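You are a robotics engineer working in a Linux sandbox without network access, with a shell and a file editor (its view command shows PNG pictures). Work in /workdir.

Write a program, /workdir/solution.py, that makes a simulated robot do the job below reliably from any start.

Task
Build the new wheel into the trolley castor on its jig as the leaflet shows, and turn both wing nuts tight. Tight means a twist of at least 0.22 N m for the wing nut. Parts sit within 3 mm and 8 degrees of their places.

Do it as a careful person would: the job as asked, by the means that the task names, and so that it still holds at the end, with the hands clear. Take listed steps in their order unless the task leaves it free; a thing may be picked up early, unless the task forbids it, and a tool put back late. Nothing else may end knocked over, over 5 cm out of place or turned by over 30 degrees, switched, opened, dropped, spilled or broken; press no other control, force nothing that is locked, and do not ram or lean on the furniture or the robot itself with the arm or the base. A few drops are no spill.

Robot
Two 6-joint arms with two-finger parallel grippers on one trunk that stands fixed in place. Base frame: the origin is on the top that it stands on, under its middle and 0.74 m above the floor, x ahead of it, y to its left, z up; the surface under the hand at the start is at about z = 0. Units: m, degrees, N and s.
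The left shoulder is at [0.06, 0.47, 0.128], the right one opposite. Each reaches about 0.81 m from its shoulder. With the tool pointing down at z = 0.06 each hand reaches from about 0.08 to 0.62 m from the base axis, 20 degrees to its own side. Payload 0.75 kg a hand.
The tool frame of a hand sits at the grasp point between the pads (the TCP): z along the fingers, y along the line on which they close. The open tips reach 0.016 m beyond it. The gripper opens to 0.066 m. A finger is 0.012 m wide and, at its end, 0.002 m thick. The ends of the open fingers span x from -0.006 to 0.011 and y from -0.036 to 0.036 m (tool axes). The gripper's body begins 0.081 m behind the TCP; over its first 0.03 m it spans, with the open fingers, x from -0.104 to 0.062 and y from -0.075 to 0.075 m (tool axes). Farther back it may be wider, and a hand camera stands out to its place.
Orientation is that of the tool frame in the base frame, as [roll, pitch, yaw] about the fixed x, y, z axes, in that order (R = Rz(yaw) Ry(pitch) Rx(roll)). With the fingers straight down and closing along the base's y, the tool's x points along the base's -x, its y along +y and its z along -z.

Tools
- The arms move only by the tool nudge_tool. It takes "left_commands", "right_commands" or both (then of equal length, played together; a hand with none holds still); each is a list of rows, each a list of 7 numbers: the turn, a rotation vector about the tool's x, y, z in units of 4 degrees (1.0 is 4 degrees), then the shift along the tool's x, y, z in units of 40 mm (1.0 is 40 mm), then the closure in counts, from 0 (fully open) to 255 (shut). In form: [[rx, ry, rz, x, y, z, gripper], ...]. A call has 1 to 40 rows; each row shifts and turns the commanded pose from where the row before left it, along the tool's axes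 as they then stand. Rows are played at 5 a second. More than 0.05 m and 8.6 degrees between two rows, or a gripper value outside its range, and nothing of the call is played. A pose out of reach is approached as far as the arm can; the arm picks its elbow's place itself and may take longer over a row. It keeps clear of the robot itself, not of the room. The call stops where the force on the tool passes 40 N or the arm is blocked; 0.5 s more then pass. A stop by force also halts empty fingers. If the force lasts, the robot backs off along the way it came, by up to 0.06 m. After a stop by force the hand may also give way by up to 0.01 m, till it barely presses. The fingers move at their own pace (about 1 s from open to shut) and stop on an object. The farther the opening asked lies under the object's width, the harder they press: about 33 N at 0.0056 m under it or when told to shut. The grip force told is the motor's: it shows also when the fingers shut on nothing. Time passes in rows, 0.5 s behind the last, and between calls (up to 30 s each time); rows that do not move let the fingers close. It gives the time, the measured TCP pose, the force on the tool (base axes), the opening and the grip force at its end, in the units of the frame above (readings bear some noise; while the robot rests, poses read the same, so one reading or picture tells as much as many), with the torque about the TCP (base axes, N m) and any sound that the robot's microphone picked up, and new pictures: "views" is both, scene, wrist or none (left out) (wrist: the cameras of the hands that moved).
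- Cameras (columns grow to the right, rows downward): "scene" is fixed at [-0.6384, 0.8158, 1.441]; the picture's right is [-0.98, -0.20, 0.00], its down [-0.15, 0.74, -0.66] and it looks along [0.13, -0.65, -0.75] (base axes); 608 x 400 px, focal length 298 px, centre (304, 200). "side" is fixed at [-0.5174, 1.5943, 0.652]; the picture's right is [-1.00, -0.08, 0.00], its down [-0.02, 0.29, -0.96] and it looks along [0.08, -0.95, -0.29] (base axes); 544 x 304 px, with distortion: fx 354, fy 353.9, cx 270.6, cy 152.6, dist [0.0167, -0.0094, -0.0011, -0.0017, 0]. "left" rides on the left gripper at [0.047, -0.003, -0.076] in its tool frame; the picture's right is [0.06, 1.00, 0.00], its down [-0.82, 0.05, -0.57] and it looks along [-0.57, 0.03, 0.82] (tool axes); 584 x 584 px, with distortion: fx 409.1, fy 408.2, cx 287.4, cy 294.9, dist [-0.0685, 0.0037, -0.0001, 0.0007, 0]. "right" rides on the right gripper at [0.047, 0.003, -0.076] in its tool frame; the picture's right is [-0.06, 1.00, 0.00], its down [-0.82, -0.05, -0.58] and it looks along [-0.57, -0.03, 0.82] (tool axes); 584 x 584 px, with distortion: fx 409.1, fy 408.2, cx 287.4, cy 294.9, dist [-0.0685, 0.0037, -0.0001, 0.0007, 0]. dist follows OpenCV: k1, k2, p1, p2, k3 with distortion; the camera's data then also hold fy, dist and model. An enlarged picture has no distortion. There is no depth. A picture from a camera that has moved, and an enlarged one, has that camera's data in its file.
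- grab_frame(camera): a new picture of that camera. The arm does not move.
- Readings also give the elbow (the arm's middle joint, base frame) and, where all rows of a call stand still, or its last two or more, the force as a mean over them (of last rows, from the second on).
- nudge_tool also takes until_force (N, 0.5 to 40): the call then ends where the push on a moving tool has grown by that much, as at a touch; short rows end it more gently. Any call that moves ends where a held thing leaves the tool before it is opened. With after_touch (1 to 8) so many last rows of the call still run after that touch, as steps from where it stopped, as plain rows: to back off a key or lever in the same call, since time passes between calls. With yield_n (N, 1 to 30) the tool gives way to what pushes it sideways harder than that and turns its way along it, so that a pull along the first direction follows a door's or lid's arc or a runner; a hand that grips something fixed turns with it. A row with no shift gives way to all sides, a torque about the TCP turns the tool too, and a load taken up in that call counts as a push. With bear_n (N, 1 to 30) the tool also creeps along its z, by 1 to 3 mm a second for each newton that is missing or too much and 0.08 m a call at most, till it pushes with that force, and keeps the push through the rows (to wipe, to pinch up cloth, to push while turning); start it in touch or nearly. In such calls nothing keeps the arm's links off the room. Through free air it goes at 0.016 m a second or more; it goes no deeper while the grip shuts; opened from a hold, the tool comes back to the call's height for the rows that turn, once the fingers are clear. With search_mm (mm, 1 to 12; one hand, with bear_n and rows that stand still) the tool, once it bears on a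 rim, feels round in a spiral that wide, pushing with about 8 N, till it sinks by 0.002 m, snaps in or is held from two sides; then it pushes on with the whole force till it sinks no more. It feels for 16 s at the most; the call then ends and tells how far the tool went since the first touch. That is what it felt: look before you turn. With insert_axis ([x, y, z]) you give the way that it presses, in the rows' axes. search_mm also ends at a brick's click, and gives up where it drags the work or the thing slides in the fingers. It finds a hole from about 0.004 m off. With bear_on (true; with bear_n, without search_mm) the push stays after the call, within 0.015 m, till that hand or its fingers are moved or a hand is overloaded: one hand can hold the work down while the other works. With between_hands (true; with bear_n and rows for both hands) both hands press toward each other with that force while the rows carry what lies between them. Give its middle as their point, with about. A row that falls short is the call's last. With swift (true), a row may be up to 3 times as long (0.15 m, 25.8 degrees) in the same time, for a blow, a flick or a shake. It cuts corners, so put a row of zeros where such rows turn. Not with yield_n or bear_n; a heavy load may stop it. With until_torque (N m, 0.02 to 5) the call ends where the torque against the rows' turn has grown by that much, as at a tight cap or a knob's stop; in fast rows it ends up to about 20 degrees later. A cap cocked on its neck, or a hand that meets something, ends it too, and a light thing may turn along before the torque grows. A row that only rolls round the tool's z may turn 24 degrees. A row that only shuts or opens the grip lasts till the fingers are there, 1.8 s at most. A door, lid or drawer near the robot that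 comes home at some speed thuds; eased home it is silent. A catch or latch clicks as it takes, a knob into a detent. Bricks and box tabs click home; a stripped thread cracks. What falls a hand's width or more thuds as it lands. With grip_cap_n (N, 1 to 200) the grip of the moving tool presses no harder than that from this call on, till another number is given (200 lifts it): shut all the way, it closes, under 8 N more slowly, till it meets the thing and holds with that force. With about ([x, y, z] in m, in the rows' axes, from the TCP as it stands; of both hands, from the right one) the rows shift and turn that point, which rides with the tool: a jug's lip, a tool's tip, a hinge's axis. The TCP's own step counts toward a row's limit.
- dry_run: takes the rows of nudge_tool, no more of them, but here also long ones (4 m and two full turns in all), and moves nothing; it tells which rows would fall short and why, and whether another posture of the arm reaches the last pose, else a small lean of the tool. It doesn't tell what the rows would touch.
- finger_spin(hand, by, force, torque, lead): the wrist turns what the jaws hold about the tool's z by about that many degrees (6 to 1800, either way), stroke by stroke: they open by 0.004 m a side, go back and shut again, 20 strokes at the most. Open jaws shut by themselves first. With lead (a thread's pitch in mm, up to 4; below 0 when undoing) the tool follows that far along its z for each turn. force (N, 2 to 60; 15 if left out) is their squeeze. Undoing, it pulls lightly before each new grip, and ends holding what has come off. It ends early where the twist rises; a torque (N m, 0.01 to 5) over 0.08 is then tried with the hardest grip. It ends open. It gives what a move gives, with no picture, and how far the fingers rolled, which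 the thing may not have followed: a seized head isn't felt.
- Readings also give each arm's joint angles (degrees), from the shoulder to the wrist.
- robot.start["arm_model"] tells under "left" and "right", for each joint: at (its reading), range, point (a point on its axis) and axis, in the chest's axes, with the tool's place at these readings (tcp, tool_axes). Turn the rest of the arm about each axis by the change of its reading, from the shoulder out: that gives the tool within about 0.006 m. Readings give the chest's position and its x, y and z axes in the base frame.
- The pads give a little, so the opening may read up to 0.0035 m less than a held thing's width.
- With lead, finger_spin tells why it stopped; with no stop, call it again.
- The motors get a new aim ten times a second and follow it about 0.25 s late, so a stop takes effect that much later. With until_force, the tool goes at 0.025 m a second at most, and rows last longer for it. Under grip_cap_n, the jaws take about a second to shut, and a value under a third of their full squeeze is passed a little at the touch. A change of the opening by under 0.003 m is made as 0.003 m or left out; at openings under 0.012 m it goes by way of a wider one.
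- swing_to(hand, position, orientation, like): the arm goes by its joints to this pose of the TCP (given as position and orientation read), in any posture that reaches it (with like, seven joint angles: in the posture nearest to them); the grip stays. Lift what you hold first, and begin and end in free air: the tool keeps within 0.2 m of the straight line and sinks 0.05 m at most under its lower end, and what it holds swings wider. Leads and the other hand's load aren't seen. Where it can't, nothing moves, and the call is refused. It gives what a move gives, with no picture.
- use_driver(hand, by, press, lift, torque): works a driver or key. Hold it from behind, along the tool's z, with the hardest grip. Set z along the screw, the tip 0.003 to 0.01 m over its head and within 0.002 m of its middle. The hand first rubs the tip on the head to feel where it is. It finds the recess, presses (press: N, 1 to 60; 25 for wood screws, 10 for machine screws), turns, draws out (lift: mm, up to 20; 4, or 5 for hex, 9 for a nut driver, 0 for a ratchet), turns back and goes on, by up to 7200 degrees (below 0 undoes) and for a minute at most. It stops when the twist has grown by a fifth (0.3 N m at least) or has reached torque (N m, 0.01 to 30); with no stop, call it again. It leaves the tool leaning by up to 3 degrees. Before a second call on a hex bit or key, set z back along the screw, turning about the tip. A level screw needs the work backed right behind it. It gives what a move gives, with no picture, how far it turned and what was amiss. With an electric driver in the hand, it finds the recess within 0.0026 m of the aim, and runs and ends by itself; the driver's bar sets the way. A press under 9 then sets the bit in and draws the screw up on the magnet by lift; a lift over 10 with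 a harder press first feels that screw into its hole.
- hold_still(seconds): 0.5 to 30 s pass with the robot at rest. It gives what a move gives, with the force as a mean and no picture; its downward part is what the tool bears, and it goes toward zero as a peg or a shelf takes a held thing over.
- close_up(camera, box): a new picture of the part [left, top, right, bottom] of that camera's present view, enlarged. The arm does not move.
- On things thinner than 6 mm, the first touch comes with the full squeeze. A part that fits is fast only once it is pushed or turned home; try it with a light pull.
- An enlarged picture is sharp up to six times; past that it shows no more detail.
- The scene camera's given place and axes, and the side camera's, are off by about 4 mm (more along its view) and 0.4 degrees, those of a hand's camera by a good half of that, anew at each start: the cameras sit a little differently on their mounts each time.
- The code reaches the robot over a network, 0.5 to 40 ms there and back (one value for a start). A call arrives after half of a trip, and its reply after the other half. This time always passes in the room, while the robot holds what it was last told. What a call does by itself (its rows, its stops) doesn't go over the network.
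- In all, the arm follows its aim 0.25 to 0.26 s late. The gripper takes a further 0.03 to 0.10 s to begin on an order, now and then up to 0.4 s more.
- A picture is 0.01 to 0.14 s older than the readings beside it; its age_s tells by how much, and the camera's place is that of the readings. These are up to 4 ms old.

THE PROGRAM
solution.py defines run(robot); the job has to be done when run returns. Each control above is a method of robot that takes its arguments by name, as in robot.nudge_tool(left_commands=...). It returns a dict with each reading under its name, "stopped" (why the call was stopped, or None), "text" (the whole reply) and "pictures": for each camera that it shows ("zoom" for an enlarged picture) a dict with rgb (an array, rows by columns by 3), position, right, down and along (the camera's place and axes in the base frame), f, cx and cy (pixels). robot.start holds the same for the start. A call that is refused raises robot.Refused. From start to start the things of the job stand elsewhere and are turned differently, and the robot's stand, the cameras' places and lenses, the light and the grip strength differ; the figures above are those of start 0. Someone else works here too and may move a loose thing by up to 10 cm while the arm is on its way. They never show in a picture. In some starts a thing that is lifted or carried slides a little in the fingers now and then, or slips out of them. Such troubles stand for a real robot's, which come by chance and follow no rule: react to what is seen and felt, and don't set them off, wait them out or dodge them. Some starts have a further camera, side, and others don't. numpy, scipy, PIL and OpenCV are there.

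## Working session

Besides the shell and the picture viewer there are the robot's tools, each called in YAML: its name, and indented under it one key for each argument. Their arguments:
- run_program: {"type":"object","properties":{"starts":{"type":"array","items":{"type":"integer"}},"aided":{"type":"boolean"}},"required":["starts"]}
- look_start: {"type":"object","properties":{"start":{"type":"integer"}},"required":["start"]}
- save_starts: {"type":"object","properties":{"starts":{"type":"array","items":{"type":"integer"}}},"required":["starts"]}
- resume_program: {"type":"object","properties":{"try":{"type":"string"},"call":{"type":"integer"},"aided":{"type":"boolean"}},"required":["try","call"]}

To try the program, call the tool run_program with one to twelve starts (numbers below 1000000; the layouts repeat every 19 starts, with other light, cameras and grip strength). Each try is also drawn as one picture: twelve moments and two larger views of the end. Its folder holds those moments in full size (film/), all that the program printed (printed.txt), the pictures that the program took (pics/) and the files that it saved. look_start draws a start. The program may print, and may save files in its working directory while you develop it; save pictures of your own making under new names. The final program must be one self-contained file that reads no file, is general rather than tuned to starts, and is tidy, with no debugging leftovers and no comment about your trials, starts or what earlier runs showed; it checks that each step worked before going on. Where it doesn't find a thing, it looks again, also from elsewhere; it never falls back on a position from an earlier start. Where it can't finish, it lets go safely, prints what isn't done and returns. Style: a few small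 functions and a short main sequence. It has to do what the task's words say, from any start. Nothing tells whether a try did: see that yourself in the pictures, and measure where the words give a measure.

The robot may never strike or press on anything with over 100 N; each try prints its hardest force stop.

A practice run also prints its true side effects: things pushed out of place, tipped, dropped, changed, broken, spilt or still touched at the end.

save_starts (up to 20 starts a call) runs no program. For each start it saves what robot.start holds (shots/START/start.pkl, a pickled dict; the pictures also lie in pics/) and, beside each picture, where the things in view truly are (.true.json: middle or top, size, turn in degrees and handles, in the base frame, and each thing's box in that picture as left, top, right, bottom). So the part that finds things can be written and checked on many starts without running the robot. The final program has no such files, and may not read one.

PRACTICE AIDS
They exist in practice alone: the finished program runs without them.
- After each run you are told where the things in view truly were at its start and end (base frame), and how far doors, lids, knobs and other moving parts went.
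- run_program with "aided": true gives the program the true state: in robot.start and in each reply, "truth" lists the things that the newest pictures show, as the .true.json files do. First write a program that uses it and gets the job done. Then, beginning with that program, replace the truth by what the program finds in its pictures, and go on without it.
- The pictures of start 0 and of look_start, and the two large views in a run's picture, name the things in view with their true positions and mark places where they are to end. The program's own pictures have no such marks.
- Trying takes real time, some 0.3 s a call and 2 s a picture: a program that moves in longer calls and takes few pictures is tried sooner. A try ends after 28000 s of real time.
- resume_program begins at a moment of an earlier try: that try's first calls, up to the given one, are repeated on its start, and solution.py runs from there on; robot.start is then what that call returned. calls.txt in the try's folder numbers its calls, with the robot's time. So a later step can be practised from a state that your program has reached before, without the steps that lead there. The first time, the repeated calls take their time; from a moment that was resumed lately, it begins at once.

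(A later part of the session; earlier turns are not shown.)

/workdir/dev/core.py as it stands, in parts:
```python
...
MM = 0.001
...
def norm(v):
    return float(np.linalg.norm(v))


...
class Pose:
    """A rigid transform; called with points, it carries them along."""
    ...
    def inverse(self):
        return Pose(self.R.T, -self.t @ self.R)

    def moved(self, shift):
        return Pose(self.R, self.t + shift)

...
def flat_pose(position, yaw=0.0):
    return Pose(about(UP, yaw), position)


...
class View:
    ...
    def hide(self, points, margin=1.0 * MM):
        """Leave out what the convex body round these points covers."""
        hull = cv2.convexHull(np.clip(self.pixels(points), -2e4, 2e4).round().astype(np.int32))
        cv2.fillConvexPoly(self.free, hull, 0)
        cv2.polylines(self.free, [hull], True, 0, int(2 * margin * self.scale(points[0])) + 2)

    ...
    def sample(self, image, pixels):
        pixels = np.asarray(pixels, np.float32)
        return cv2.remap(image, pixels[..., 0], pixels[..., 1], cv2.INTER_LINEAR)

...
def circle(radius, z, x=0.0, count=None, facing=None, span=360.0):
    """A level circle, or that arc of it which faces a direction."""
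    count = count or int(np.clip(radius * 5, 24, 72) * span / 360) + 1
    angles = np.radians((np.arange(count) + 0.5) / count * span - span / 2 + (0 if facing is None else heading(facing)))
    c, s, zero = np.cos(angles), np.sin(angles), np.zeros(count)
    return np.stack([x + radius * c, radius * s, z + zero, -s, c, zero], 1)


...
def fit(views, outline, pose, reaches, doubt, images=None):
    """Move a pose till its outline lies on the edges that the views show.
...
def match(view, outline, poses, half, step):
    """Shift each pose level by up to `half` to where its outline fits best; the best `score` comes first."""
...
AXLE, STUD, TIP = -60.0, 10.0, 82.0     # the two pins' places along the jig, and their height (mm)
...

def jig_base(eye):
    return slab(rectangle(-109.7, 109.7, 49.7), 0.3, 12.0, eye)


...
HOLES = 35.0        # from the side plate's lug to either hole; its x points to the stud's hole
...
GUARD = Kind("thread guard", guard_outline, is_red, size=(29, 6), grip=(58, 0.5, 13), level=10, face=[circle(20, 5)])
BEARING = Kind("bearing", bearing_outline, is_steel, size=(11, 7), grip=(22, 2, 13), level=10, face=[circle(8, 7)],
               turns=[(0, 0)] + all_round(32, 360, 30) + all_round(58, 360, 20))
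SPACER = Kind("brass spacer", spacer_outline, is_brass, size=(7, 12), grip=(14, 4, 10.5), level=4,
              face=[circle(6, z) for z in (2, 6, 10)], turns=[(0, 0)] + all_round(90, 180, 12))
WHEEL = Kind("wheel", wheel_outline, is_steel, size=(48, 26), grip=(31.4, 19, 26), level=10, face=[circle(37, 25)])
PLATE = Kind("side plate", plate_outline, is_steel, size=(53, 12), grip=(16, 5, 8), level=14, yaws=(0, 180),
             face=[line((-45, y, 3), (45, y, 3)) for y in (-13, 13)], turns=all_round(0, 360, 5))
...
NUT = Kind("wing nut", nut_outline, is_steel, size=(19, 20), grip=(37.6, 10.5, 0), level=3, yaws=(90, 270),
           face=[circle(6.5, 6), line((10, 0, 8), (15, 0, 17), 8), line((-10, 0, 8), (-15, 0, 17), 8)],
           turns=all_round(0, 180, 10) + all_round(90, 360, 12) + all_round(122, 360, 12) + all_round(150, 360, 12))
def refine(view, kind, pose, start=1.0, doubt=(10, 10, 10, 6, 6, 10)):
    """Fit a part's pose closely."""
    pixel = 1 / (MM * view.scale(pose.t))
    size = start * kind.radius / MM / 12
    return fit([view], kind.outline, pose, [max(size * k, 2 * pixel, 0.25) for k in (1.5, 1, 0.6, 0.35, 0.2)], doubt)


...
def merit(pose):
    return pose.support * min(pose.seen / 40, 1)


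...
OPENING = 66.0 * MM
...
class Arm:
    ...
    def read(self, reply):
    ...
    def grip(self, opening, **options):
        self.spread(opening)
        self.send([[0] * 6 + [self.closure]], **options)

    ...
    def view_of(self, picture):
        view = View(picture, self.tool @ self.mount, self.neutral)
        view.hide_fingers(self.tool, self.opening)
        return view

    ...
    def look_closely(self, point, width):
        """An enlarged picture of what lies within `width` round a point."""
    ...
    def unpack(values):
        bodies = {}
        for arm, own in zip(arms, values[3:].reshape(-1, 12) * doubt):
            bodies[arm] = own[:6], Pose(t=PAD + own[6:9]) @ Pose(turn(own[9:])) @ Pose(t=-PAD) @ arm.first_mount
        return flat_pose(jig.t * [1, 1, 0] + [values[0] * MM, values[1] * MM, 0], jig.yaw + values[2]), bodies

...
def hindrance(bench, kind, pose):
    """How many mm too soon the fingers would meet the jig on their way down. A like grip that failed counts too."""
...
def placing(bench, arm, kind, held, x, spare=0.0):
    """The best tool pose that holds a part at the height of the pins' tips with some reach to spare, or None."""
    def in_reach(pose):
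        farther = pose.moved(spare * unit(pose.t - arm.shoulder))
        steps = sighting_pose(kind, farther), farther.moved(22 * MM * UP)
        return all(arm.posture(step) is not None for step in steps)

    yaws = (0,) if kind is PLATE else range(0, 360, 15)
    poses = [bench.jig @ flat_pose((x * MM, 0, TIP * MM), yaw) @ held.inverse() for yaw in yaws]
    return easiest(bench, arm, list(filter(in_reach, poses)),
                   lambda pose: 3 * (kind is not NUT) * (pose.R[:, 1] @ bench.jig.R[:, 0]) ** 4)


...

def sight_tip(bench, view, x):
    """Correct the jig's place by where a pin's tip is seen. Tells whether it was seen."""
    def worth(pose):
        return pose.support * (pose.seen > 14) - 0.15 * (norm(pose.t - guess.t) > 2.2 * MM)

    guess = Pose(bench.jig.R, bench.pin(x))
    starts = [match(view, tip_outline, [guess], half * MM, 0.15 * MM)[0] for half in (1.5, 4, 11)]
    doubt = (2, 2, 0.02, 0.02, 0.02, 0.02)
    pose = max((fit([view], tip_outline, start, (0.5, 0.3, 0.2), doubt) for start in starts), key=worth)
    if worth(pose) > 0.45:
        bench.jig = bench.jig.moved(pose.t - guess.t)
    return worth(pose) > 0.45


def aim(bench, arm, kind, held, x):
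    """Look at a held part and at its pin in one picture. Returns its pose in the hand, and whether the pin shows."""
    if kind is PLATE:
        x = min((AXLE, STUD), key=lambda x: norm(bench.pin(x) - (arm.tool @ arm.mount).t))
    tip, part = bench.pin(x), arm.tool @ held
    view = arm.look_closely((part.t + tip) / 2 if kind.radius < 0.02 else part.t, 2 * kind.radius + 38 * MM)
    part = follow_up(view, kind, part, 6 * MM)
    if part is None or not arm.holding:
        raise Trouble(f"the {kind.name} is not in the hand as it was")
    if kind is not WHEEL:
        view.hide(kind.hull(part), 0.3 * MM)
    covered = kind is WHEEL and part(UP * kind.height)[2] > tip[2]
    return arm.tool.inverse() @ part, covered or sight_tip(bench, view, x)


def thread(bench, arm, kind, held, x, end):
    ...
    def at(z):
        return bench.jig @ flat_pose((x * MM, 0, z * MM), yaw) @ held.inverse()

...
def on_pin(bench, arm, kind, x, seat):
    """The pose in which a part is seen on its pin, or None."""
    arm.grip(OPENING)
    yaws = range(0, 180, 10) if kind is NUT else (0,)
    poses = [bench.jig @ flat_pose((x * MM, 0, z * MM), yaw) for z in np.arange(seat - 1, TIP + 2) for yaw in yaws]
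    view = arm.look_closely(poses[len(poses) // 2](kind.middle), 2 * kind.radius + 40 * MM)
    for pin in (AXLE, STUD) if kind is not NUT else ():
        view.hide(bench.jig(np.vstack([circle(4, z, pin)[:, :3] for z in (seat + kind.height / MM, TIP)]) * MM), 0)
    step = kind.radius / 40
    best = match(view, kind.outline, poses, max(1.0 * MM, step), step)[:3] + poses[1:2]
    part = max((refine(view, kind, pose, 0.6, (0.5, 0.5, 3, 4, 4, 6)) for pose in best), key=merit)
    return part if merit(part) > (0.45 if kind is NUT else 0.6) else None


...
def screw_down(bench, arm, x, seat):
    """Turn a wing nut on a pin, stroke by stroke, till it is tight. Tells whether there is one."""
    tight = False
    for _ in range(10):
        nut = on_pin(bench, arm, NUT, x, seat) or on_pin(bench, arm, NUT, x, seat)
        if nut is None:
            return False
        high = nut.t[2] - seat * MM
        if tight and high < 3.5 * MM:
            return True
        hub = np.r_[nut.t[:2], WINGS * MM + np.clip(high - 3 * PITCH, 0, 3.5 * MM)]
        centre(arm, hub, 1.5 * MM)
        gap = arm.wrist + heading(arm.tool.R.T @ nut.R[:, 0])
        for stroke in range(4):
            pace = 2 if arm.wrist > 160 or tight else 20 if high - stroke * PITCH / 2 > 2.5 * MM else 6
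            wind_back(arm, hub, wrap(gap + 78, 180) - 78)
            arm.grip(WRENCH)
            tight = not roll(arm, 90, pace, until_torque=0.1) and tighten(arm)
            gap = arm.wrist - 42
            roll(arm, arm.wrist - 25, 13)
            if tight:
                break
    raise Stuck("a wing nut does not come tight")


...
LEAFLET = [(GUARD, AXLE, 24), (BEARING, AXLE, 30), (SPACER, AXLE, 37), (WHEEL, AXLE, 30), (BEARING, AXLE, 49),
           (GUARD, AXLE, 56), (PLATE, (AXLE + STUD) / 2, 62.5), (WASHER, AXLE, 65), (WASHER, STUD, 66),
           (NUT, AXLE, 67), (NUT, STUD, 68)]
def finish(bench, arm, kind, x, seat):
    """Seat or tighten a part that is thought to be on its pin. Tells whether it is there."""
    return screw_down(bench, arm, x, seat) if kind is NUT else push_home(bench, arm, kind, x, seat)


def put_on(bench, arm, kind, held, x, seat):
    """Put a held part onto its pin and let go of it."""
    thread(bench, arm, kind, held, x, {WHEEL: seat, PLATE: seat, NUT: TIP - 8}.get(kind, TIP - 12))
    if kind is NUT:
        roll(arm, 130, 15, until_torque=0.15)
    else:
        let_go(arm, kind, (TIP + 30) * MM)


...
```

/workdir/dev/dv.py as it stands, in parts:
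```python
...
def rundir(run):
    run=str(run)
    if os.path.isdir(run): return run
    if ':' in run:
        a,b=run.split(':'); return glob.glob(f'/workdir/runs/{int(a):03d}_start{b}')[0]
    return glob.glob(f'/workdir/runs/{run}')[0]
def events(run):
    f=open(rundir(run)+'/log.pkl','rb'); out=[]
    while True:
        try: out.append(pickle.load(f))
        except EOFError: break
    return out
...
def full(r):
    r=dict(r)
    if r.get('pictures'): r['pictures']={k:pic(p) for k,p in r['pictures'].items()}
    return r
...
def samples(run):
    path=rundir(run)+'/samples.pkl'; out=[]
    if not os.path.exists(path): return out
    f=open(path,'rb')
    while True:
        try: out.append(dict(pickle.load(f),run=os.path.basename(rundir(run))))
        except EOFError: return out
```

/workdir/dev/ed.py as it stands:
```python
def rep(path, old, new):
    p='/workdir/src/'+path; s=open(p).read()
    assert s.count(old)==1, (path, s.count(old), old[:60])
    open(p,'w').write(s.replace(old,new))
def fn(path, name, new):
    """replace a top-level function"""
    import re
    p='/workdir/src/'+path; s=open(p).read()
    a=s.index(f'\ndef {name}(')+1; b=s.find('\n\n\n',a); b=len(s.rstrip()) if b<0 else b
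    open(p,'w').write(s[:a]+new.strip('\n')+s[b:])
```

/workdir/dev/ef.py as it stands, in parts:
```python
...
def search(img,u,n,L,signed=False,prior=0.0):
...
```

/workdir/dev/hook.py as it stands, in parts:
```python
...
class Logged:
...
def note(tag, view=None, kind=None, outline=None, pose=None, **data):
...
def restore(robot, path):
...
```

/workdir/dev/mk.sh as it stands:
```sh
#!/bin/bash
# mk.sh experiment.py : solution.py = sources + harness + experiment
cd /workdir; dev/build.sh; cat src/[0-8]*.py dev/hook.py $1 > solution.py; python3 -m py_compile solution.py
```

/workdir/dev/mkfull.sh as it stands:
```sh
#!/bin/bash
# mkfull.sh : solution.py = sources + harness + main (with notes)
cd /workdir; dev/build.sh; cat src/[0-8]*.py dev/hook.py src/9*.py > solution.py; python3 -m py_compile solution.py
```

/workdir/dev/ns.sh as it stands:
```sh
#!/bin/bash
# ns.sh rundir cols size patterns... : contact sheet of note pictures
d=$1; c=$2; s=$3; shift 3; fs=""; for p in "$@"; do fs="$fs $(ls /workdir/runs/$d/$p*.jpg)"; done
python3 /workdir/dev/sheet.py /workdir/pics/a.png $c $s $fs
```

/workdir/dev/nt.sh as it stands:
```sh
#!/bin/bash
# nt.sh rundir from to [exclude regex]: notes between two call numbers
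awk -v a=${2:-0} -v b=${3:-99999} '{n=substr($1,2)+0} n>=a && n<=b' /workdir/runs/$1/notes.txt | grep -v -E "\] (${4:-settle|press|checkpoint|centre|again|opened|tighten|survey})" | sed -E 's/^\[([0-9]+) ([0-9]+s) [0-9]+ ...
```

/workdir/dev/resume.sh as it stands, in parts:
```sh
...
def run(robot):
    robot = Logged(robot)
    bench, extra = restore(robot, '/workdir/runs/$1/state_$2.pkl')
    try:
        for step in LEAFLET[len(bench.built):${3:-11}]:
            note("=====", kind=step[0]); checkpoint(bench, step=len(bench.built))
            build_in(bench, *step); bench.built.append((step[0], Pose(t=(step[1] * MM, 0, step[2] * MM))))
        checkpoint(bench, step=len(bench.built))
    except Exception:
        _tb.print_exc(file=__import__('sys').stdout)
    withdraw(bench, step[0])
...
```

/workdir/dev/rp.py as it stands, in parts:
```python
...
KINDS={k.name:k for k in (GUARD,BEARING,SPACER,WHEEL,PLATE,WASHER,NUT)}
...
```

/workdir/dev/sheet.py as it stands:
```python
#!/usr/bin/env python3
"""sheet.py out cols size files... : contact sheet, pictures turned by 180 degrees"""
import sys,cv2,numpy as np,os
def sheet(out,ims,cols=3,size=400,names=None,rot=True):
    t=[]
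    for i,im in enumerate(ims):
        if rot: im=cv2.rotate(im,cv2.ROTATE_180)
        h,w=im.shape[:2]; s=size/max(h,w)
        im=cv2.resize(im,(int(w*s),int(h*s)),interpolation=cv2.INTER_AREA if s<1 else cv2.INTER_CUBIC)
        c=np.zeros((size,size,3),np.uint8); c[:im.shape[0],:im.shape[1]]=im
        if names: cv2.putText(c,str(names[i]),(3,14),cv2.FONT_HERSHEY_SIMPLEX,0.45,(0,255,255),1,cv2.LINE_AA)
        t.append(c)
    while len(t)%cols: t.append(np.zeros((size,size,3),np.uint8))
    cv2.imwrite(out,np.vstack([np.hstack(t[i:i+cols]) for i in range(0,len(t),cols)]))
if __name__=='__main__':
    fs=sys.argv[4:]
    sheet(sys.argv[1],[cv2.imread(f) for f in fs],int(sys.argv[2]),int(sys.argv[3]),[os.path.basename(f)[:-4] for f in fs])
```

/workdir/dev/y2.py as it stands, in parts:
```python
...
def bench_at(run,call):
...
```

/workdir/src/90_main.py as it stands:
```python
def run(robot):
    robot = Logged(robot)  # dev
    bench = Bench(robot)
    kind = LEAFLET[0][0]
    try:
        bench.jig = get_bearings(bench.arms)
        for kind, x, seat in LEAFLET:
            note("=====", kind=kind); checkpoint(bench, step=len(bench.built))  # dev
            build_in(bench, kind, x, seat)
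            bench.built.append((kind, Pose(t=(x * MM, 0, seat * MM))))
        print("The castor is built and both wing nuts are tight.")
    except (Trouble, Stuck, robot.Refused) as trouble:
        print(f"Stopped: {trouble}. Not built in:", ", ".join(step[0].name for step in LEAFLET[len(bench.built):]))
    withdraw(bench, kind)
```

```bash
cd /workdir; dev/nt.sh 031_start77 228 300 "settle|checkpoint|survey|again|opened" | awk '!/ press /{print; c=0} / press /{c++; if(c%4==1)print}' | head -30; dev/nt.sh 031_start77 308 333 "checkpoint" | cut -c1-110 | tail -22; dev/ns.sh 031_start77 4 380 n03[4-6] n04[1-3] n04[56]
```

```text
228 DROP wheel where=[([-46.0,-0.0,77.0],65)]
228 TROUBLE why=dropped wheel at=[314.97,-17.57,133.28]
230 jig shift=[0.37,-0.28,0.03,0.13,0.07,-0.05] at=[258.0,-38.5,0.0] tilt=0.2 sup=0.95/226
234 placed wheel n027 high=0.73 at=[310.9,-10.6,30.7] tilt=3.7 sup=0.11/30
241 strays n029 best=[]
243 strays n030 best=[]
246 identify wheel at=[355.5,-148.1,3.0] tilt=5.5 sup=0.92/258
246 inspect wheel n031 at=[355.5,-148.1,3.0] tilt=5.5 sup=0.92/258
246 grip arm=right ready=True lean=0.0
250 free wheel n032 at=[354.9,-147.9,3.2] tilt=5.5 sup=0.86/211
256 gripped opening=31.2 force=22.4
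261 free wheel n033 at=[311.0,-8.1,98.6] tilt=0.5 sup=0.85/178
261 held shift=[0.52,-0.03,-1.63,-0.0,0.01,-0.13] support=0.85
269 free wheel n034 at=[312.5,-7.2,55.1] tilt=0.5 sup=0.83/174
269 held shift=[-0.0,0.02,0.0,-0.0,0.01,-0.05] support=0.83
269 tip n035 shift=[0.48,-1.01,0.0] at=[311.3,-11.5,82.0] tilt=0.0 sup=1.00/37
284 placed wheel n036 high=-0.75 at=[311.6,-11.3,29.3] tilt=0.6 sup=0.93/251
284 ===== bearing 
291 identify bearing at=[322.0,274.8,15.4] tilt=0.2 sup=1.00/80
291 inspect bearing n038 at=[322.0,274.8,15.4] tilt=0.2 sup=1.00/80
291 grip arm=left ready=True lean=0.0
295 free bearing n039 at=[321.6,274.6,15.0] tilt=0.0 sup=1.00/80
308 settle miss=[-0.28,-0.4,-20.24,0.87,0.37,-0.42] force=[6.3,-11.6,1.0]
309 settle miss=[-0.75,0.68,-18.96,1.17,0.49,-0.14] force=[0.6,-1.5,1.7]
310 settle miss=[-0.43,-0.37,-16.24,0.95,0.44,-0.16] force=[0.2,-0.5,1.0]
311 settle miss=[1.1,-0.75,-15.79,0.85,-0.04,-0.07] force=[-3.2,5.4,-0.7]
312 settle miss=[0.9,-0.98,-13.87,0.65,-0.08,0.42] force=[-3.1,6.2,-1.0]
313 settle miss=[-0.89,-1.47,-13.71,0.53,0.34,0.02] force=[-4.8,8.4,-0.6]
314 settle miss=[-0.06,0.04,-14.17,0.87,0.1,0.03] force=[-3.9,8.5,-1.2]
315 settle miss=[-0.72,1.67,-11.28,1.08,0.16,0.01] force=[-2.0,6.9,-0.7]
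316 settle miss=[-0.49,1.26,-11.28,1.01,0.09,0.01] force=[0.5,0.7,0.3]
317 settle miss=[0.87,-0.99,-11.56,0.27,-0.28,0.02] force=[-2.0,3.6,-0.5]
318 settle miss=[0.23,-0.39,-10.45,0.35,-0.21,0.01] force=[-3.2,6.3,2.8]
319 settle miss=[0.23,-0.39,-10.45,0.35,-0.21,0.01] force=[-2.6,5.6,5.1]
320 settle miss=[-0.09,0.3,-8.85,0.34,-0.21,0.01] force=[-3.1,6.6,4.7]
321 settle miss=[-0.09,0.3,-8.65,0.34,-0.21,0.0] force=[-1.8,2.2,9.4]
322 settle miss=[-0.32,0.76,-7.96,0.56,-0.16,-0.01] force=[-1.1,0.2,13.8]
323 settle miss=[-0.32,0.72,-7.95,0.42,-0.14,0.1] force=[-5.8,9.7,11.5]
324 settle miss=[-0.11,0.91,-6.65,0.35,-0.21,0.19] force=[-4.6,6.6,11.9]
325 settle miss=[0.05,0.9,-4.93,-0.03,-0.4,-0.01] force=[-6.2,10.7,10.9]
326 settle miss=[0.23,1.22,-3.33,0.05,-0.33,-0.02] force=[-3.1,4.9,15.8]
327 settle miss=[0.38,1.65,1.57,-0.26,-0.59,0.05] force=[-6.4,11.1,11.2]
329 opened force=[-0.2,-0.4,1.5] z=77.1
333 placed bearing n042 high=28.68 at=[309.9,-9.7,77.7] tilt=0.4 sup=0.36/24
```

View /workdir/pics/a.png

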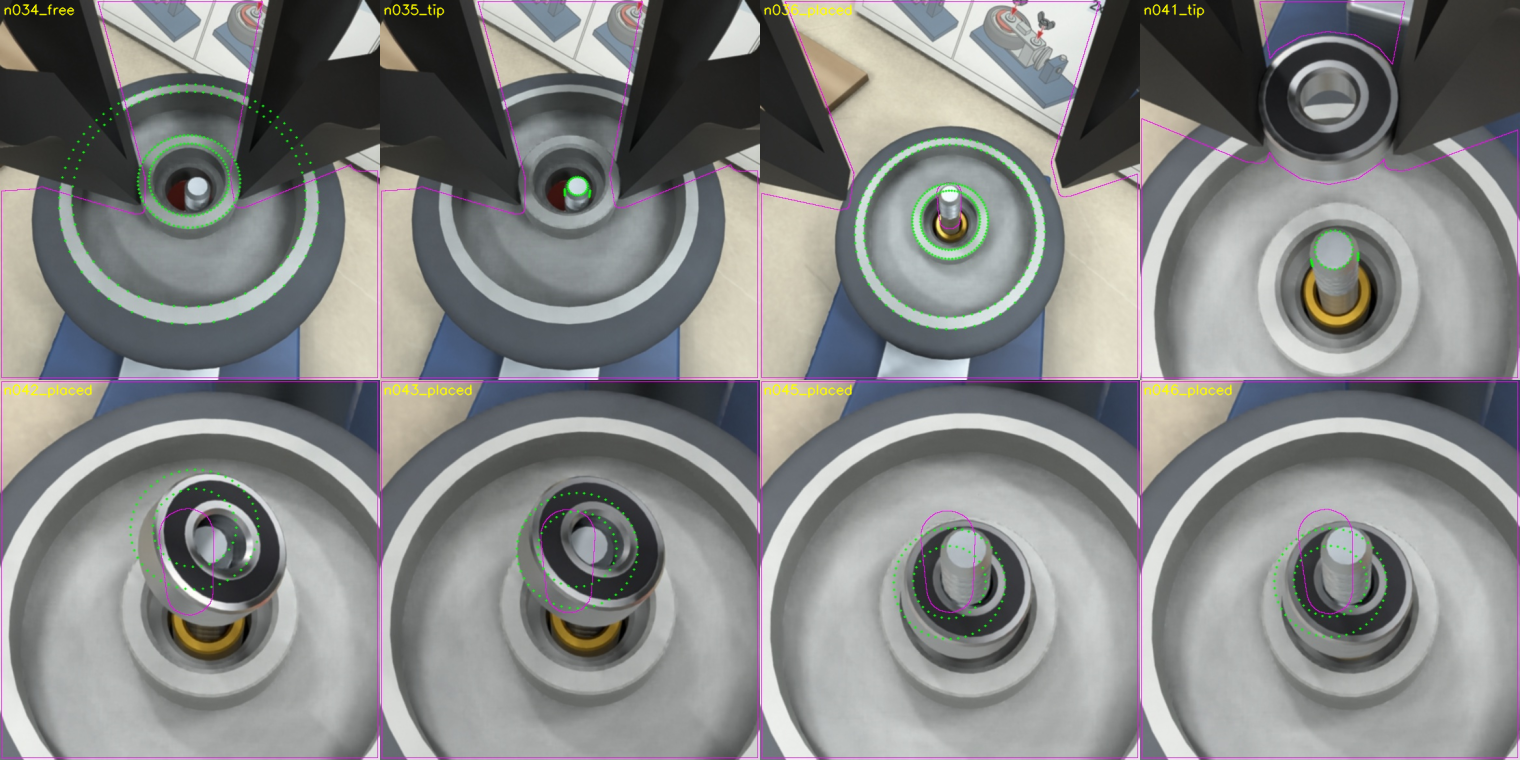

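```bash
cd /workdir/dev; python3 - <<'E'
from dv import *
import re,glob
ev=[e for e in events('31:77') if e[0]=='call']
for c in (284,307,333,358,384,427,452):
    t=ev[c-1][2].get('truth') or []
    print(c,[(q['name'][:12],q['centre'],q['yaw'],q['tilt']) for q in t if 'fork' in q['name'] and 'plate' not in q['name'] or 'bearing' in q['name']], ev[c-2][2].get('left_orientation'))
for d in sorted(glob.glob('../runs/0[23][79014]_*')):
    if d[8:11] not in('027','029','030','031'): continue
    L=open(d+'/notes.txt').read().split('\n'); out=[]
    for i,l in enumerate(L):
        m=re.search(r'placed bearing .*high=(\S+) .*tilt=(\S+) sup=(\S+)/',l)
        if m:
            first='opened' in L[i-1]
            n=0
            for l2 in L[i+1:]:
                if 'press' in l2: n+=1
                elif 'settle' not in l2: break
            out.append(('| ' if first else '')+f"{float(m[1]):.0f}/{float(m[2]):.0f}/{m[3][1:] if m[3]!='1.00' else ''}p{n}")
    print(d[9:11]+d[17:],*out,end='  ;  ')
E
```

```text
284 [('castor fork', [0.253, -0.037, 0.041], -153.0, 0), ('ball bearing', [0.318, 0.275, 0.02], 92.0, 0), ('ball bearing', [0.306, -0.01, 0.034], 94.0, 1)] [178.1, -9.0, 176.7]
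307 [('castor fork', [0.253, -0.037, 0.041], -153.0, 0), ('ball bearing', [0.294, -0.023, 0.097], 105.0, 1), ('ball bearing', [0.306, -0.01, 0.034], 94.0, 1)] [179.2, -3.8, 39.2]
333 [('castor fork', [0.252, -0.035, 0.041], -152.0, 0), ('ball bearing', [0.305, -0.006, 0.081], 114.0, 25), ('ball bearing', [0.305, -0.006, 0.034], 95.0, 1)] [-179.3, -3.6, 39.2]
358 [('castor fork', [0.252, -0.035, 0.041], -152.0, 0), ('ball bearing', [0.305, -0.006, 0.08], 114.0, 19), ('ball bearing', [0.305, -0.006, 0.034], 95.0, 1)] [-179.5, -3.5, 39.0]
384 [('castor fork', [0.252, -0.035, 0.041], -152.0, 0), ('ball bearing', [0.305, -0.006, 0.08], 114.0, 16), ('ball bearing', [0.305, -0.006, 0.034], 95.0, 1)] [-179.8, -3.6, 38.9]
427 [('castor fork', [0.252, -0.035, 0.041], -152.0, 0), ('ball bearing', [0.305, -0.007, 0.063], 111.0, 9), ('ball bearing', [0.305, -0.006, 0.034], 95.0, 1)] [179.2, -3.1, 38.7]
452 [('castor fork', [0.252, -0.035, 0.041], -152.0, 0), ('ball bearing', [0.305, -0.007, 0.063], 111.0, 9), ('ball bearing', [0.305, -0.006, 0.034], 95.0, 1)] [178.9, -3.4, 38.7]
2724 | 42/1/p14 | 28/0/p10  ;  2726 | 49/0/p15 | 21/2/p9  ;  2729 | 47/1/p16 | 18/1/p6  ;  2732 | 41/1/p14 | 30/1/p15  ;  2734 | 48/0/p18 | 26/0/p10  ;  2735 | 48/0/p16 | 29/0/p11  ;  2740 | 48/0/p17 | 29/2/p13  ;  2747 | 47/7/.79p13 | 26/1/p9  ;  2755 | 49/1/p19 | 28/2/p13  ;  2756 | 40/2/p16 | 30/1/p10  ;  2925 | 46/2/p15 | 28/1/p10  ;  2926 | 49/1/p16 | 20/1/p8  ;  2932 | 48/0/p17 | 29/3/p13  ;  2933 | 48/0/p17 | 23/1/p13  ;  2934 | 46/1/p15 | 28/1/p10  ;  2939 1/1/.29p0 | 44/1/p13 | 30/1/p12  ;  2941 | 47/6/p18 -0/2/.67p0 -0/2/.66p0  ;  2942 | 48/3/p15 | 22/0/p8  ;  2947 | 46/4/.65p12 | 27/10/.77p10  ;  2950 | 43/0/p14 | 29/5/.69p11  ;  3057 | 47/2/p16 | 31/0/p12  ;  3058 -1/1/.28p0 -1/0/.30p0 0/1/.25p0 -0/2/.27p0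 -1/1/.31p0 -1/1/.33p0 -1/2/.29p0  ;  3059 | 43/2/p13 | 29/1/p13  ;  3060 | 46/2/p14 | 29/2/p12  ;  3061 | 41/0/p12 | 25/1/p10  ;  3062 | 47/1/p16 | 20/1/p8  ;  3063 | 46/2/p14 | 27/1/p9  ;  3064 | 47/1/p17 | 28/0/p11  ;  3065 | 47/9/.80p14 | 27/2/p10  ;  3066 | 44/1/p14 | 25/0/p9  ;  3067 | 47/3/p15 | 28/2/p11  ;  3068 | 47/2/p16 -2/1/.61p0 | 27/0/p9  ;  3169 | 39/1/p12 -1/1/.50p0  ;  3170 | 47/1/p15 1/1/.64p0 1/1/.62p0  ;  3171 -1/3/.35p0 | 51/2/.97p35 | 28/1/p13  ;  3172 | 46/1/p15 5/1/.48p0  ;  3173 -0/1/.37p0 | 48/2/p16  ;  3174 1/0/.34p0 | 50/1/p15 | 27/2/p12  ;  3175 | 47/2/p16  ;  3176 | 42/2/p12 | 27/1/p12  ;  3177 0/3/.34p0 | 49/1/p19 | 29/0/.36p16 21/1/.45p17 20/0/.41p32 8/1/.33p14 9/2/.34p17  ;  3178 | 45/2/p17 1/2/.48p0  ;  3179 | 46/4/p16 | 20/1/p7  ;  3180 | 44/2/p13 | 29/1/p12  ;  
```

```bash
cd /workdir/dev && python3 - <<'E'
from ed import *
fn('72_fit.py','sight_tip','''
def sight(bench, view, outline, place):
    """Correct the jig's pose by where a thing with a known place on it is seen. Tells whether it was seen."""
    def worth(pose):
        return pose.support * (pose.seen > 14) - 0.15 * (norm(pose.t - guess.t) > 2.2 * MM)

    guess = bench.jig @ place
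    starts = [match(view, outline, [guess], half * MM, 0.15 * MM)[0] for half in (1.5, 4, 11)]
    reaches, turning = ((0.5, 0.3, 0.2), 0.02) if outline is not plate_outline else ((2, 1, 0.5, 0.3), 4)
    pose = max((fit([view], outline, start, reaches, (2, 2, 0.02, 0.02, 0.02, turning)) for start in starts), key=worth)
    note("tip", view=view, outline=outline, pose=pose, shift=pose.t - guess.t)  # dev
    if worth(pose) > 0.45:
        bench.jig = flat_pose(pose.t, pose.yaw) @ place.inverse()
    return worth(pose) > 0.45
''')
rep('72_fit.py','covered or sight_tip(bench, view, x)','covered or sight(bench, view, tip_outline, on_jig(x, TIP))')
rep('30_jig.py','''def jig_base(eye):''','''def on_jig(x, z, yaw=0.0):
    """A level pose over the jig's middle line, in the jig's frame (mm)."""
    return flat_pose((x * MM, 0, z * MM), yaw)


def jig_base(eye):''')
rep('72_fit.py','bench.jig @ flat_pose((x * MM, 0, z * MM), yaw) @ held.inverse()','bench.jig @ on_jig(x, z, yaw) @ held.inverse()')
rep('70_handle.py','bench.jig @ flat_pose((x * MM, 0, TIP * MM), yaw) @','bench.jig @ on_jig(x, TIP, yaw) @')
rep('90_main.py','Pose(t=(x * MM, 0, seat * MM))','on_jig(x, seat)')
fn('72_fit.py','on_pin','''
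def look_at_pin(bench, arm, kind, x, seat):
    """The pose in which a part is seen where its pin is thought to be, or None."""
    yaws = range(0, 180, 10) if kind is NUT else (0,)
    poses = [bench.jig @ on_jig(x, z, yaw) for z in np.arange(seat - 1, TIP + 2) for yaw in yaws]
    view = arm.look_closely(poses[len(poses) // 2](kind.middle), 2 * kind.radius + 40 * MM)
    for pin in (AXLE, STUD) if kind is not NUT else ():
        view.hide(bench.jig(np.vstack([circle(4, z, pin)[:, :3] for z in (seat + kind.height / MM, TIP)]) * MM), 0)
    sample("placed", view, kind, jig=bench.jig, x=x, seat=seat)  # dev
    step = kind.radius / 40
    best = match(view, kind.outline, poses, max(1.0 * MM, step), step)[:3] + poses[1:2]
    part = max((refine(view, kind, pose, 0.6, (0.5, 0.5, 3, 4, 4, 6)) for pose in best), key=merit)
    note("placed", view=view, kind=kind, pose=part, high=part.t[2] - seat * MM)  # dev
    return part if merit(part) > (0.45 if kind is NUT else 0.6) else None


def on_pin(bench, arm, kind, x, seat):
    """The pose of a part on its pin, or None. A second look allows for the jig having slid."""
    arm.grip(OPENING)
    part = look_at_pin(bench, arm, kind, x, seat)
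    if part is None:
        marks = [(other.outline, place) for other, place in bench.built if other in (GUARD, WHEEL, PLATE)]
        outline, place = marks[-1] if marks else (tip_outline, on_jig(x, TIP))
        sight(bench, arm.look_closely(bench.jig(place.t), 0.11), outline, place)
    return part or look_at_pin(bench, arm, kind, x, seat)
''')
rep('75_nut.py','nut = on_pin(bench, arm, NUT, x, seat) or on_pin(bench, arm, NUT, x, seat)','nut = on_pin(bench, arm, NUT, x, seat)')
rep('80_steps.py','{WHEEL: seat, PLATE: seat, NUT: TIP - 8}','{WHEEL: seat, PLATE: seat, BEARING: TIP - 7, NUT: TIP - 8}')
E
./build.sh; cat > z6.py <<'E'
"""z6.py RUN..: sight by the last broad part on logged 'placed' pictures, with a wrong guess"""
from y2 import *
import core, re, time
from multiprocessing import Pool
cv2.setNumThreads(1)
last={}
def nt(tag,**k): last.update(k)
core.note=nt
def one(run):
    out=[run]; txt=open(rundir(run)+'/notes.txt').read(); rng=np.random.default_rng(1)
    at={int(m[2]):int(m[1]) for m in re.finditer(r'^\[(\d+) .*? (?:placed) .*?n(\d\d\d)',txt,re.M)}
    for s in [s for s in samples(run) if s['tag']=='placed'][:16]:
        call=at[s['note']]; b,_=bench_at(run,call-1); v=unpack(s['view']); k=KINDS[s['kind']]; j=Pose(*s['jig'])
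        marks=[(o.outline,p) for o,p in b.built if o in (GUARD,WHEEL,PLATE)]
        o,p=marks[-1] if marks else (tip_outline,on_jig(s['x'],TIP))
        b.jig=flat_pose(j.t+rng.normal(0,3,3)*[1,1,0]*MM,j.yaw+rng.normal(0,1.5)); t=time.time()
        ok=sight(b,v,o,p)
        out.append(f"{k.name.split()[-1][:3]}{100*last['pose'].support:.0f}"+(f"={norm(b.pin(s['x'])-j((s['x']*MM,0,TIP*MM)))*1e3:.1f}" if ok else '-'))
    return ' '.join(out)+f' {time.time()-t:.1f}s'
if __name__=='__main__':
    for o in Pool(2).map(one,sys.argv[1:]): print(o)
E
time python3 z6.py 31:77 30:59 30:60 30:61 30:62 30:63 30:64 30:65
```

```text
multiprocessing.pool.RemoteTraceback: 
"""
Traceback (most recent call last):
  File "/workdir/dev/z6.py", line 18, in one
    out.append(f"{k.name.split()[-1][:3]}{100*last['pose'].support:.0f}"+(f"={norm(b.pin(s['x'])-j((s['x']*MM,0,TIP*MM)))*1e3:.1f}" if ok else '-'))
                                              ~~~~^^^^^^^^
KeyError: 'pose'
"""

The above exception was the direct cause of the following exception:

Traceback (most recent call last):
  File "/workdir/dev/z6.py", line 21, in <module>
    for o in Pool(2).map(one,sys.argv[1:]): print(o)
             ~~~~~~~~~~~^^^^^^^^^^^^^^^^^^
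KeyError: 'pose'

real	0m1.438s
user	0m1.850s
sys	0m0.427s
```

```bash
cd /workdir/dev && cat build.sh; sed -i "s/^core.note=nt/_f=core.fit\ndef ff(*a,**k):\n    p=_f(*a,**k); last['pose']=max(p,last.get('pose',p),key=lambda q:q.support); return p\ncore.fit=ff/; s/ok=sight(b,v,o,p)/last.clear(); ok=sight(b,v,o,p)/" z6.py; time python3 z6.py 31:77 30:59 30:60 30:61 30:62 30:63 30:64 30:65
```

```text
#!/bin/bash
cd /workdir; cat src/[0-8]*.py | grep -v '  # dev$' > dev/core.py
31:77 gua41- bea76=1.3 bea60=1.1 spa60- whe67=1.2 whe23- bea20- bea52- bea74=3.7 bea19- bea51- 0.3s
30:59 gua67- bea83=0.4 spa62=0.8 whe28- bea49=0.2 gua36- pla36- was67=0.6 was81=0.8 nut58- nut46- nut56=1.2 nut44- nut51=0.8 nut51- nut53- 0.3s
30:60 gua46- bea77=0.3 spa61=0.3 whe21- bea68=0.6 gua34- pla44- pla46=0.3 pla47- was78=0.7 was70=1.2 nut41- nut48=2.2 nut49=0.7 nut52- nut47=1.3 0.3s
30:61 gua33- bea74=0.6 spa64=0.5 whe25- bea55=0.1 gua44- pla26- was75=0.6 was65=3.5 nut50- nut47- nut52=0.4 nut52=4.6 nut43- nut49=2.7 nut51=0.4 0.3s
30:62 gua65- bea78=0.4 spa56=0.3 whe24- bea68=0.6 gua54=0.6 pla42- was53=0.8 was80=0.8 nut46- nut16- nut14- nut70=6.7 nut68=6.7 nut48- nut45- 0.3s
30:63 gua26- bea68=0.6 spa53- whe25- bea59=0.7 gua37- pla25- was63=0.7 was74=0.6 nut49- nut47- nut51=1.0 nut47- nut57- nut59=3.2 nut62=1.1 0.3s
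30:64 gua26- bea72=0.4 spa56=0.5 whe28- bea70=0.6 gua48=0.6 pla48- was70=0.4 was94=0.9 nut41- nut56- nut46=0.4 nut48- nut45- nut65=2.4 nut66=0.6 0.3s
30:65 gua18- bea75=0.3 spa60=0.5 whe19- bea73=0.5 gua55=0.6 pla43- was49=0.6 was71=0.8 nut48- nut44- nut46=0.8 nut48- nut55=3.9 nut58- nut65=3.3 0.3s
real	0m31.302s
user	0m53.766s
sys	0m2.279s
```

```bash
cd /workdir/dev && python3 - <<'E'
from ed import *
fn('72_fit.py','sight','''
def sight_pin(bench, view, x):
    """Correct the jig's place by where a pin's tip, or the broad part on the axle, is seen. Tells whether it was."""
    marks = [(tip_outline, on_jig(x, TIP))]
    marks += [(kind.outline, place) for kind, place in bench.built if kind in (GUARD, WHEEL) and x == AXLE][-1:]
    found = []
    for rank, (outline, place) in enumerate(marks):
        guess = bench.jig @ place
        for half in (1.5, 4, 11):
            start = match(view, outline, [guess], half * MM, 0.15 * MM)[0]
            pose = fit([view], outline, start, (0.5, 0.3, 0.2), (2, 2, 0.02, 0.02, 0.02, 0.02))
            worth = pose.support * (pose.seen > 14) - 0.15 * (norm(pose.t - guess.t) > 2.2 * MM)
            found.append((min(worth, 0.55) if rank else worth, pose.t - guess.t))
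    worth, shift = max(found, key=lambda found: found[0])
    note("tip", view=view, outline=tip_outline, pose=Pose(t=bench.pin(x) + shift), shift=shift, worth=round(100 * worth))  # dev
    if worth > 0.45:
        bench.jig = bench.jig.moved(shift)
    return worth > 0.45
''')
E
cat > z6.py <<'E'
"""z6.py RUN..: tip and broad part on logged 'placed' pictures, with a wrong guess"""
from y2 import *
import core, re, time
from multiprocessing import Pool
cv2.setNumThreads(1)
def one(run):
    out=[run]; txt=open(rundir(run)+'/notes.txt').read(); rng=np.random.default_rng(1)
    at={int(m[2]):int(m[1]) for m in re.finditer(r'^\[(\d+) .*? (?:placed) .*?n(\d\d\d)',txt,re.M)}
    for s in [s for s in samples(run) if s['tag']=='placed'][:15]:
        call=at[s['note']]; b,ev=bench_at(run,call-1); k=KINDS[s['kind']]; j=Pose(*s['jig'])
        arm=[a for a in b.arms if a.name==ev[call-1][1][1]['camera']][0]; v=arm.view_of(full(ev[call-1][2])['pictures']['zoom'])
        x=s['x'] if k is not PLATE else AXLE
        marks=[(tip_outline,on_jig(x,TIP))]+[(o.outline,p) for o,p in b.built if o in (GUARD,WHEEL) and k in (BEARING,SPACER)][-1:]
        b.jig=j.moved(rng.normal(0,3,3)*[1,1,0]*MM); w=k.name.split()[-1][:3]
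        for o,p in marks:
            g=b.jig@p
            pose=max((fit([v],o,match(v,o,[g],h*MM,.15*MM)[0],(.5,.3,.2),(2,2,.02,.02,.02,.02)) for h in (1.5,4,11)),key=lambda p:p.support*(p.seen>14))
            w+=f"{100*pose.support:.0f}={norm(pose.t-(j@p).t)*1e3:.0f},"
        out.append(w[:-1])
    return ' '.join(out)
if __name__=='__main__':
    for o in Pool(2).map(one,sys.argv[1:]): print(o)
E
time python3 z6.py 31:77 30:59 30:60 30:61 30:62 30:63 30:64 30:65
```

```text
31:77 gua97=0 bea100=1,70=1 bea76=1,59=1 spa100=0,53=1 whe100=1 whe100=0 bea73=4,64=4 bea57=4,65=4 bea92=3,20=10 bea89=3,63=4 bea89=4,18=2
30:59 gua100=0 bea89=0,54=1 spa100=0,56=1 whe100=0 bea73=0,49=0 gua100=0 pla89=1 was95=0 was92=0 nut86=1 nut92=1 nut97=1 nut97=1 nut76=1 nut86=0
30:60 gua97=0 bea89=0,65=0 spa97=0,56=0 whe76=0 bea84=0,68=1 gua100=1 pla54=2 pla57=2 pla11=8 was95=0 was95=1 nut86=1 nut89=1 nut100=1 nut97=0
30:61 gua95=0 bea100=0,70=1 spa86=0,59=0 whe78=0 bea92=0,50=0 gua100=0 pla73=1 was100=0 was92=0 nut76=1 nut97=1 nut100=1 nut97=1 nut78=1 nut92=1
30:62 gua97=0 bea81=0,73=0 spa100=0,51=0 whe95=0 bea100=0,68=1 gua100=1 pla97=1 was100=0 was95=0 nut73=1 nut5=9 nut43=9 nut89=1 nut84=1 nut92=1
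30:63 gua81=0 bea86=0,69=1 spa89=0,48=0 whe62=0 bea78=0,55=1 gua100=0 pla100=1 was95=0 was100=0 nut78=1 nut95=0 nut100=1 nut92=0 nut76=0 nut89=0
30:64 gua97=0 bea86=0,61=0 spa100=0,45=0 whe100=0 bea81=0,66=1 gua97=0 pla70=0 was100=0 was92=0 nut86=1 nut86=0 nut97=0 nut97=0 nut78=1 nut68=0
30:65 gua100=0 bea65=0,66=0 spa100=0,55=1 whe95=0 bea84=0,71=0 gua95=0 pla97=0 was100=0 was95=0 nut92=0 nut89=0 nut100=0 nut92=1 nut78=1 nut81=1
real	0m20.330s
user	0m36.438s
sys	0m1.560s
```

```bash
cd /workdir/dev && cp /tmp/src_031/72_fit.py /tmp/src_031/75_nut.py ../src/ && python3 - <<'E'
from ed import *
rep('72_fit.py','bench.jig @ flat_pose((x * MM, 0, z * MM), yaw) @ held.inverse()','bench.jig @ on_jig(x, z, yaw) @ held.inverse()')
rep('72_fit.py','bench.jig @ flat_pose((x * MM, 0, z * MM), yaw) for z','on_jig(x, z, yaw) for z')
rep('72_fit.py','''    guess = Pose(bench.jig.R, bench.pin(x))
''','''    tips = [bench.jig @ on_jig(pin, TIP) for pin in (AXLE, STUD) if abs(pin - x) <= HOLES]
    guess = min(tips, key=lambda tip: norm(tip.t - view.camera.t))
''')
rep('72_fit.py','''where a pin's tip is seen. Tells''','''where the tip of the pin next to `x` is seen. Tells''')
rep('72_fit.py','''    if kind is PLATE:
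        x = min((AXLE, STUD), key=lambda x: norm(bench.pin(x) - (arm.tool @ arm.mount).t))
''','')
rep('72_fit.py','''    yaws = range(0, 180, 10) if kind is NUT else (0,)
    poses = [on_jig(x, z, yaw) for z in np.arange(seat - 1, TIP + 2) for yaw in yaws]
    view = arm.look_closely(poses[len(poses) // 2](kind.middle), 2 * kind.radius + 40 * MM)
''','''    view = arm.look_closely(bench.pin(x, (seat + TIP) / 2) + kind.middle, 2 * kind.radius + 40 * MM)
    sight_tip(bench, view, x)
    yaws = range(0, 180, 10) if kind is NUT else (0,)
    poses = [bench.jig @ on_jig(x, z, yaw) for z in np.arange(seat - 1, TIP + 2) for yaw in yaws]
''')
E
cd ..; sed -i 's/Pose(t=(step\[1\] \* MM, 0, step\[2\] \* MM))/on_jig(*step[1:])/' dev/resume.sh; dev/mkfull.sh; python3 -m pyflakes dev/core.py 2>/dev/null; awk 'length>120' dev/core.py
cat runs/031_start77/calls.txt | sed -n '327,333p' | cut -c1-150; ls runs/031_start77/state*
```

```text
327 436.9 s nudge_tool
328 438.1 s nudge_tool
329 439.0 s nudge_tool
330 440.2 s nudge_tool
331 440.9 s nudge_tool
332 442.0 s nudge_tool
333 442.0 s close_up
runs/031_start77/state_169.pkl
runs/031_start77/state_205.pkl
runs/031_start77/state_284.pkl
runs/031_start77/state_36.pkl
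runs/031_start77/state_70.pkl
```

```bash
cd /workdir; cat > exp/cock.py <<'E'


def run(robot):
    robot = Logged(robot)
    bench, extra = restore(robot, '/workdir/runs/031_start77/state_284.pkl')
    arm = bench.busy = bench.arms[0]
    try:
        print(finish(bench, arm, *LEAFLET[4]))
        on_pin(bench, arm, *LEAFLET[4])
    except Exception:
        _tb.print_exc(file=__import__('sys').stdout)
E
dev/mk.sh exp/cock.py
```

```text
(no output)
```

resume_program:
  try: "031_start77"
  call: 331
  aided: true

```text
start 77: the program ran to its end; ended at 473 s after 33 calls; force stops 0; side effects: none; picture: runs/032_start77/film.png
truly, at the start (base frame, m): castor fork middle [0.253, -0.038, 0.041], turned -153.0 degrees; thread guard middle [0.229, 0.251, 0.019], turned 92.0 degrees; thread guard middle [0.233, 0.161, 0.019], turned 92.0 degrees; ball bearing middle [0.318, 0.275, 0.02], turned 92.0 degrees; ball bearing middle [0.324, 0.145, 0.02], turned 92.0 degrees; brass spacer middle [0.283, 0.27, 0.014], turned 70.0 degrees; new trolley wheel middle [0.302, -0.245, 0.027], turned 89.0 degrees; fork side plate middle [0.295, -0.365, 0.026], turned -1.0 degrees; castor leaflet middle [0.502, -0.028, 0.133], turned -91.0 degrees; hub parts board middle [0.276, 0.208, 0.01], turned -88.0 degrees; wheel board middle [0.271, -0.3, 0.01], turned -91.0 degrees
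truly, at the end (base frame, m): castor fork middle [0.252, -0.035, 0.041], turned -152.0 degrees; thread guard middle [0.305, -0.007, 0.027], turned -5.0 degrees; thread guard middle [0.233, 0.162, 0.019], turned 93.0 degrees; ball bearing middle [0.305, -0.006, 0.053], turned 116.0 degrees; ball bearing middle [0.305, -0.006, 0.034], turned 95.0 degrees; brass spacer middle [0.305, -0.006, 0.043], turned 0.0 degrees; new trolley wheel middle [0.305, -0.006, 0.043], turned 48.0 degrees; fork side plate middle [0.295, -0.365, 0.026], turned -1.0 degrees; flat washer middle [0.212, -0.204, 0.017], turned 89.0 degrees; flat washer middle [0.211, -0.259, 0.017], turned 89.0 degrees; wing nut middle [0.14, -0.308, 0.01], turned -114.0 degrees; wing nut middle [0.199, -0.279, 0.018], turned -64.0 degrees; castor leaflet middle [0.504, -0.027, 0.133], turned -91.0 degrees; wheel board middle [0.271, -0.3, 0.01], turned -91.0 degrees; hub parts board middle [0.275, 0.209, 0.01], turned -87.0 degrees
True
```

```bash
cd /workdir; dev/mkfull.sh; cp -r src /tmp/src_033; df -h /workdir | tail -1
```

```text
/dev/vda        252G   11G   71G  13% /
```

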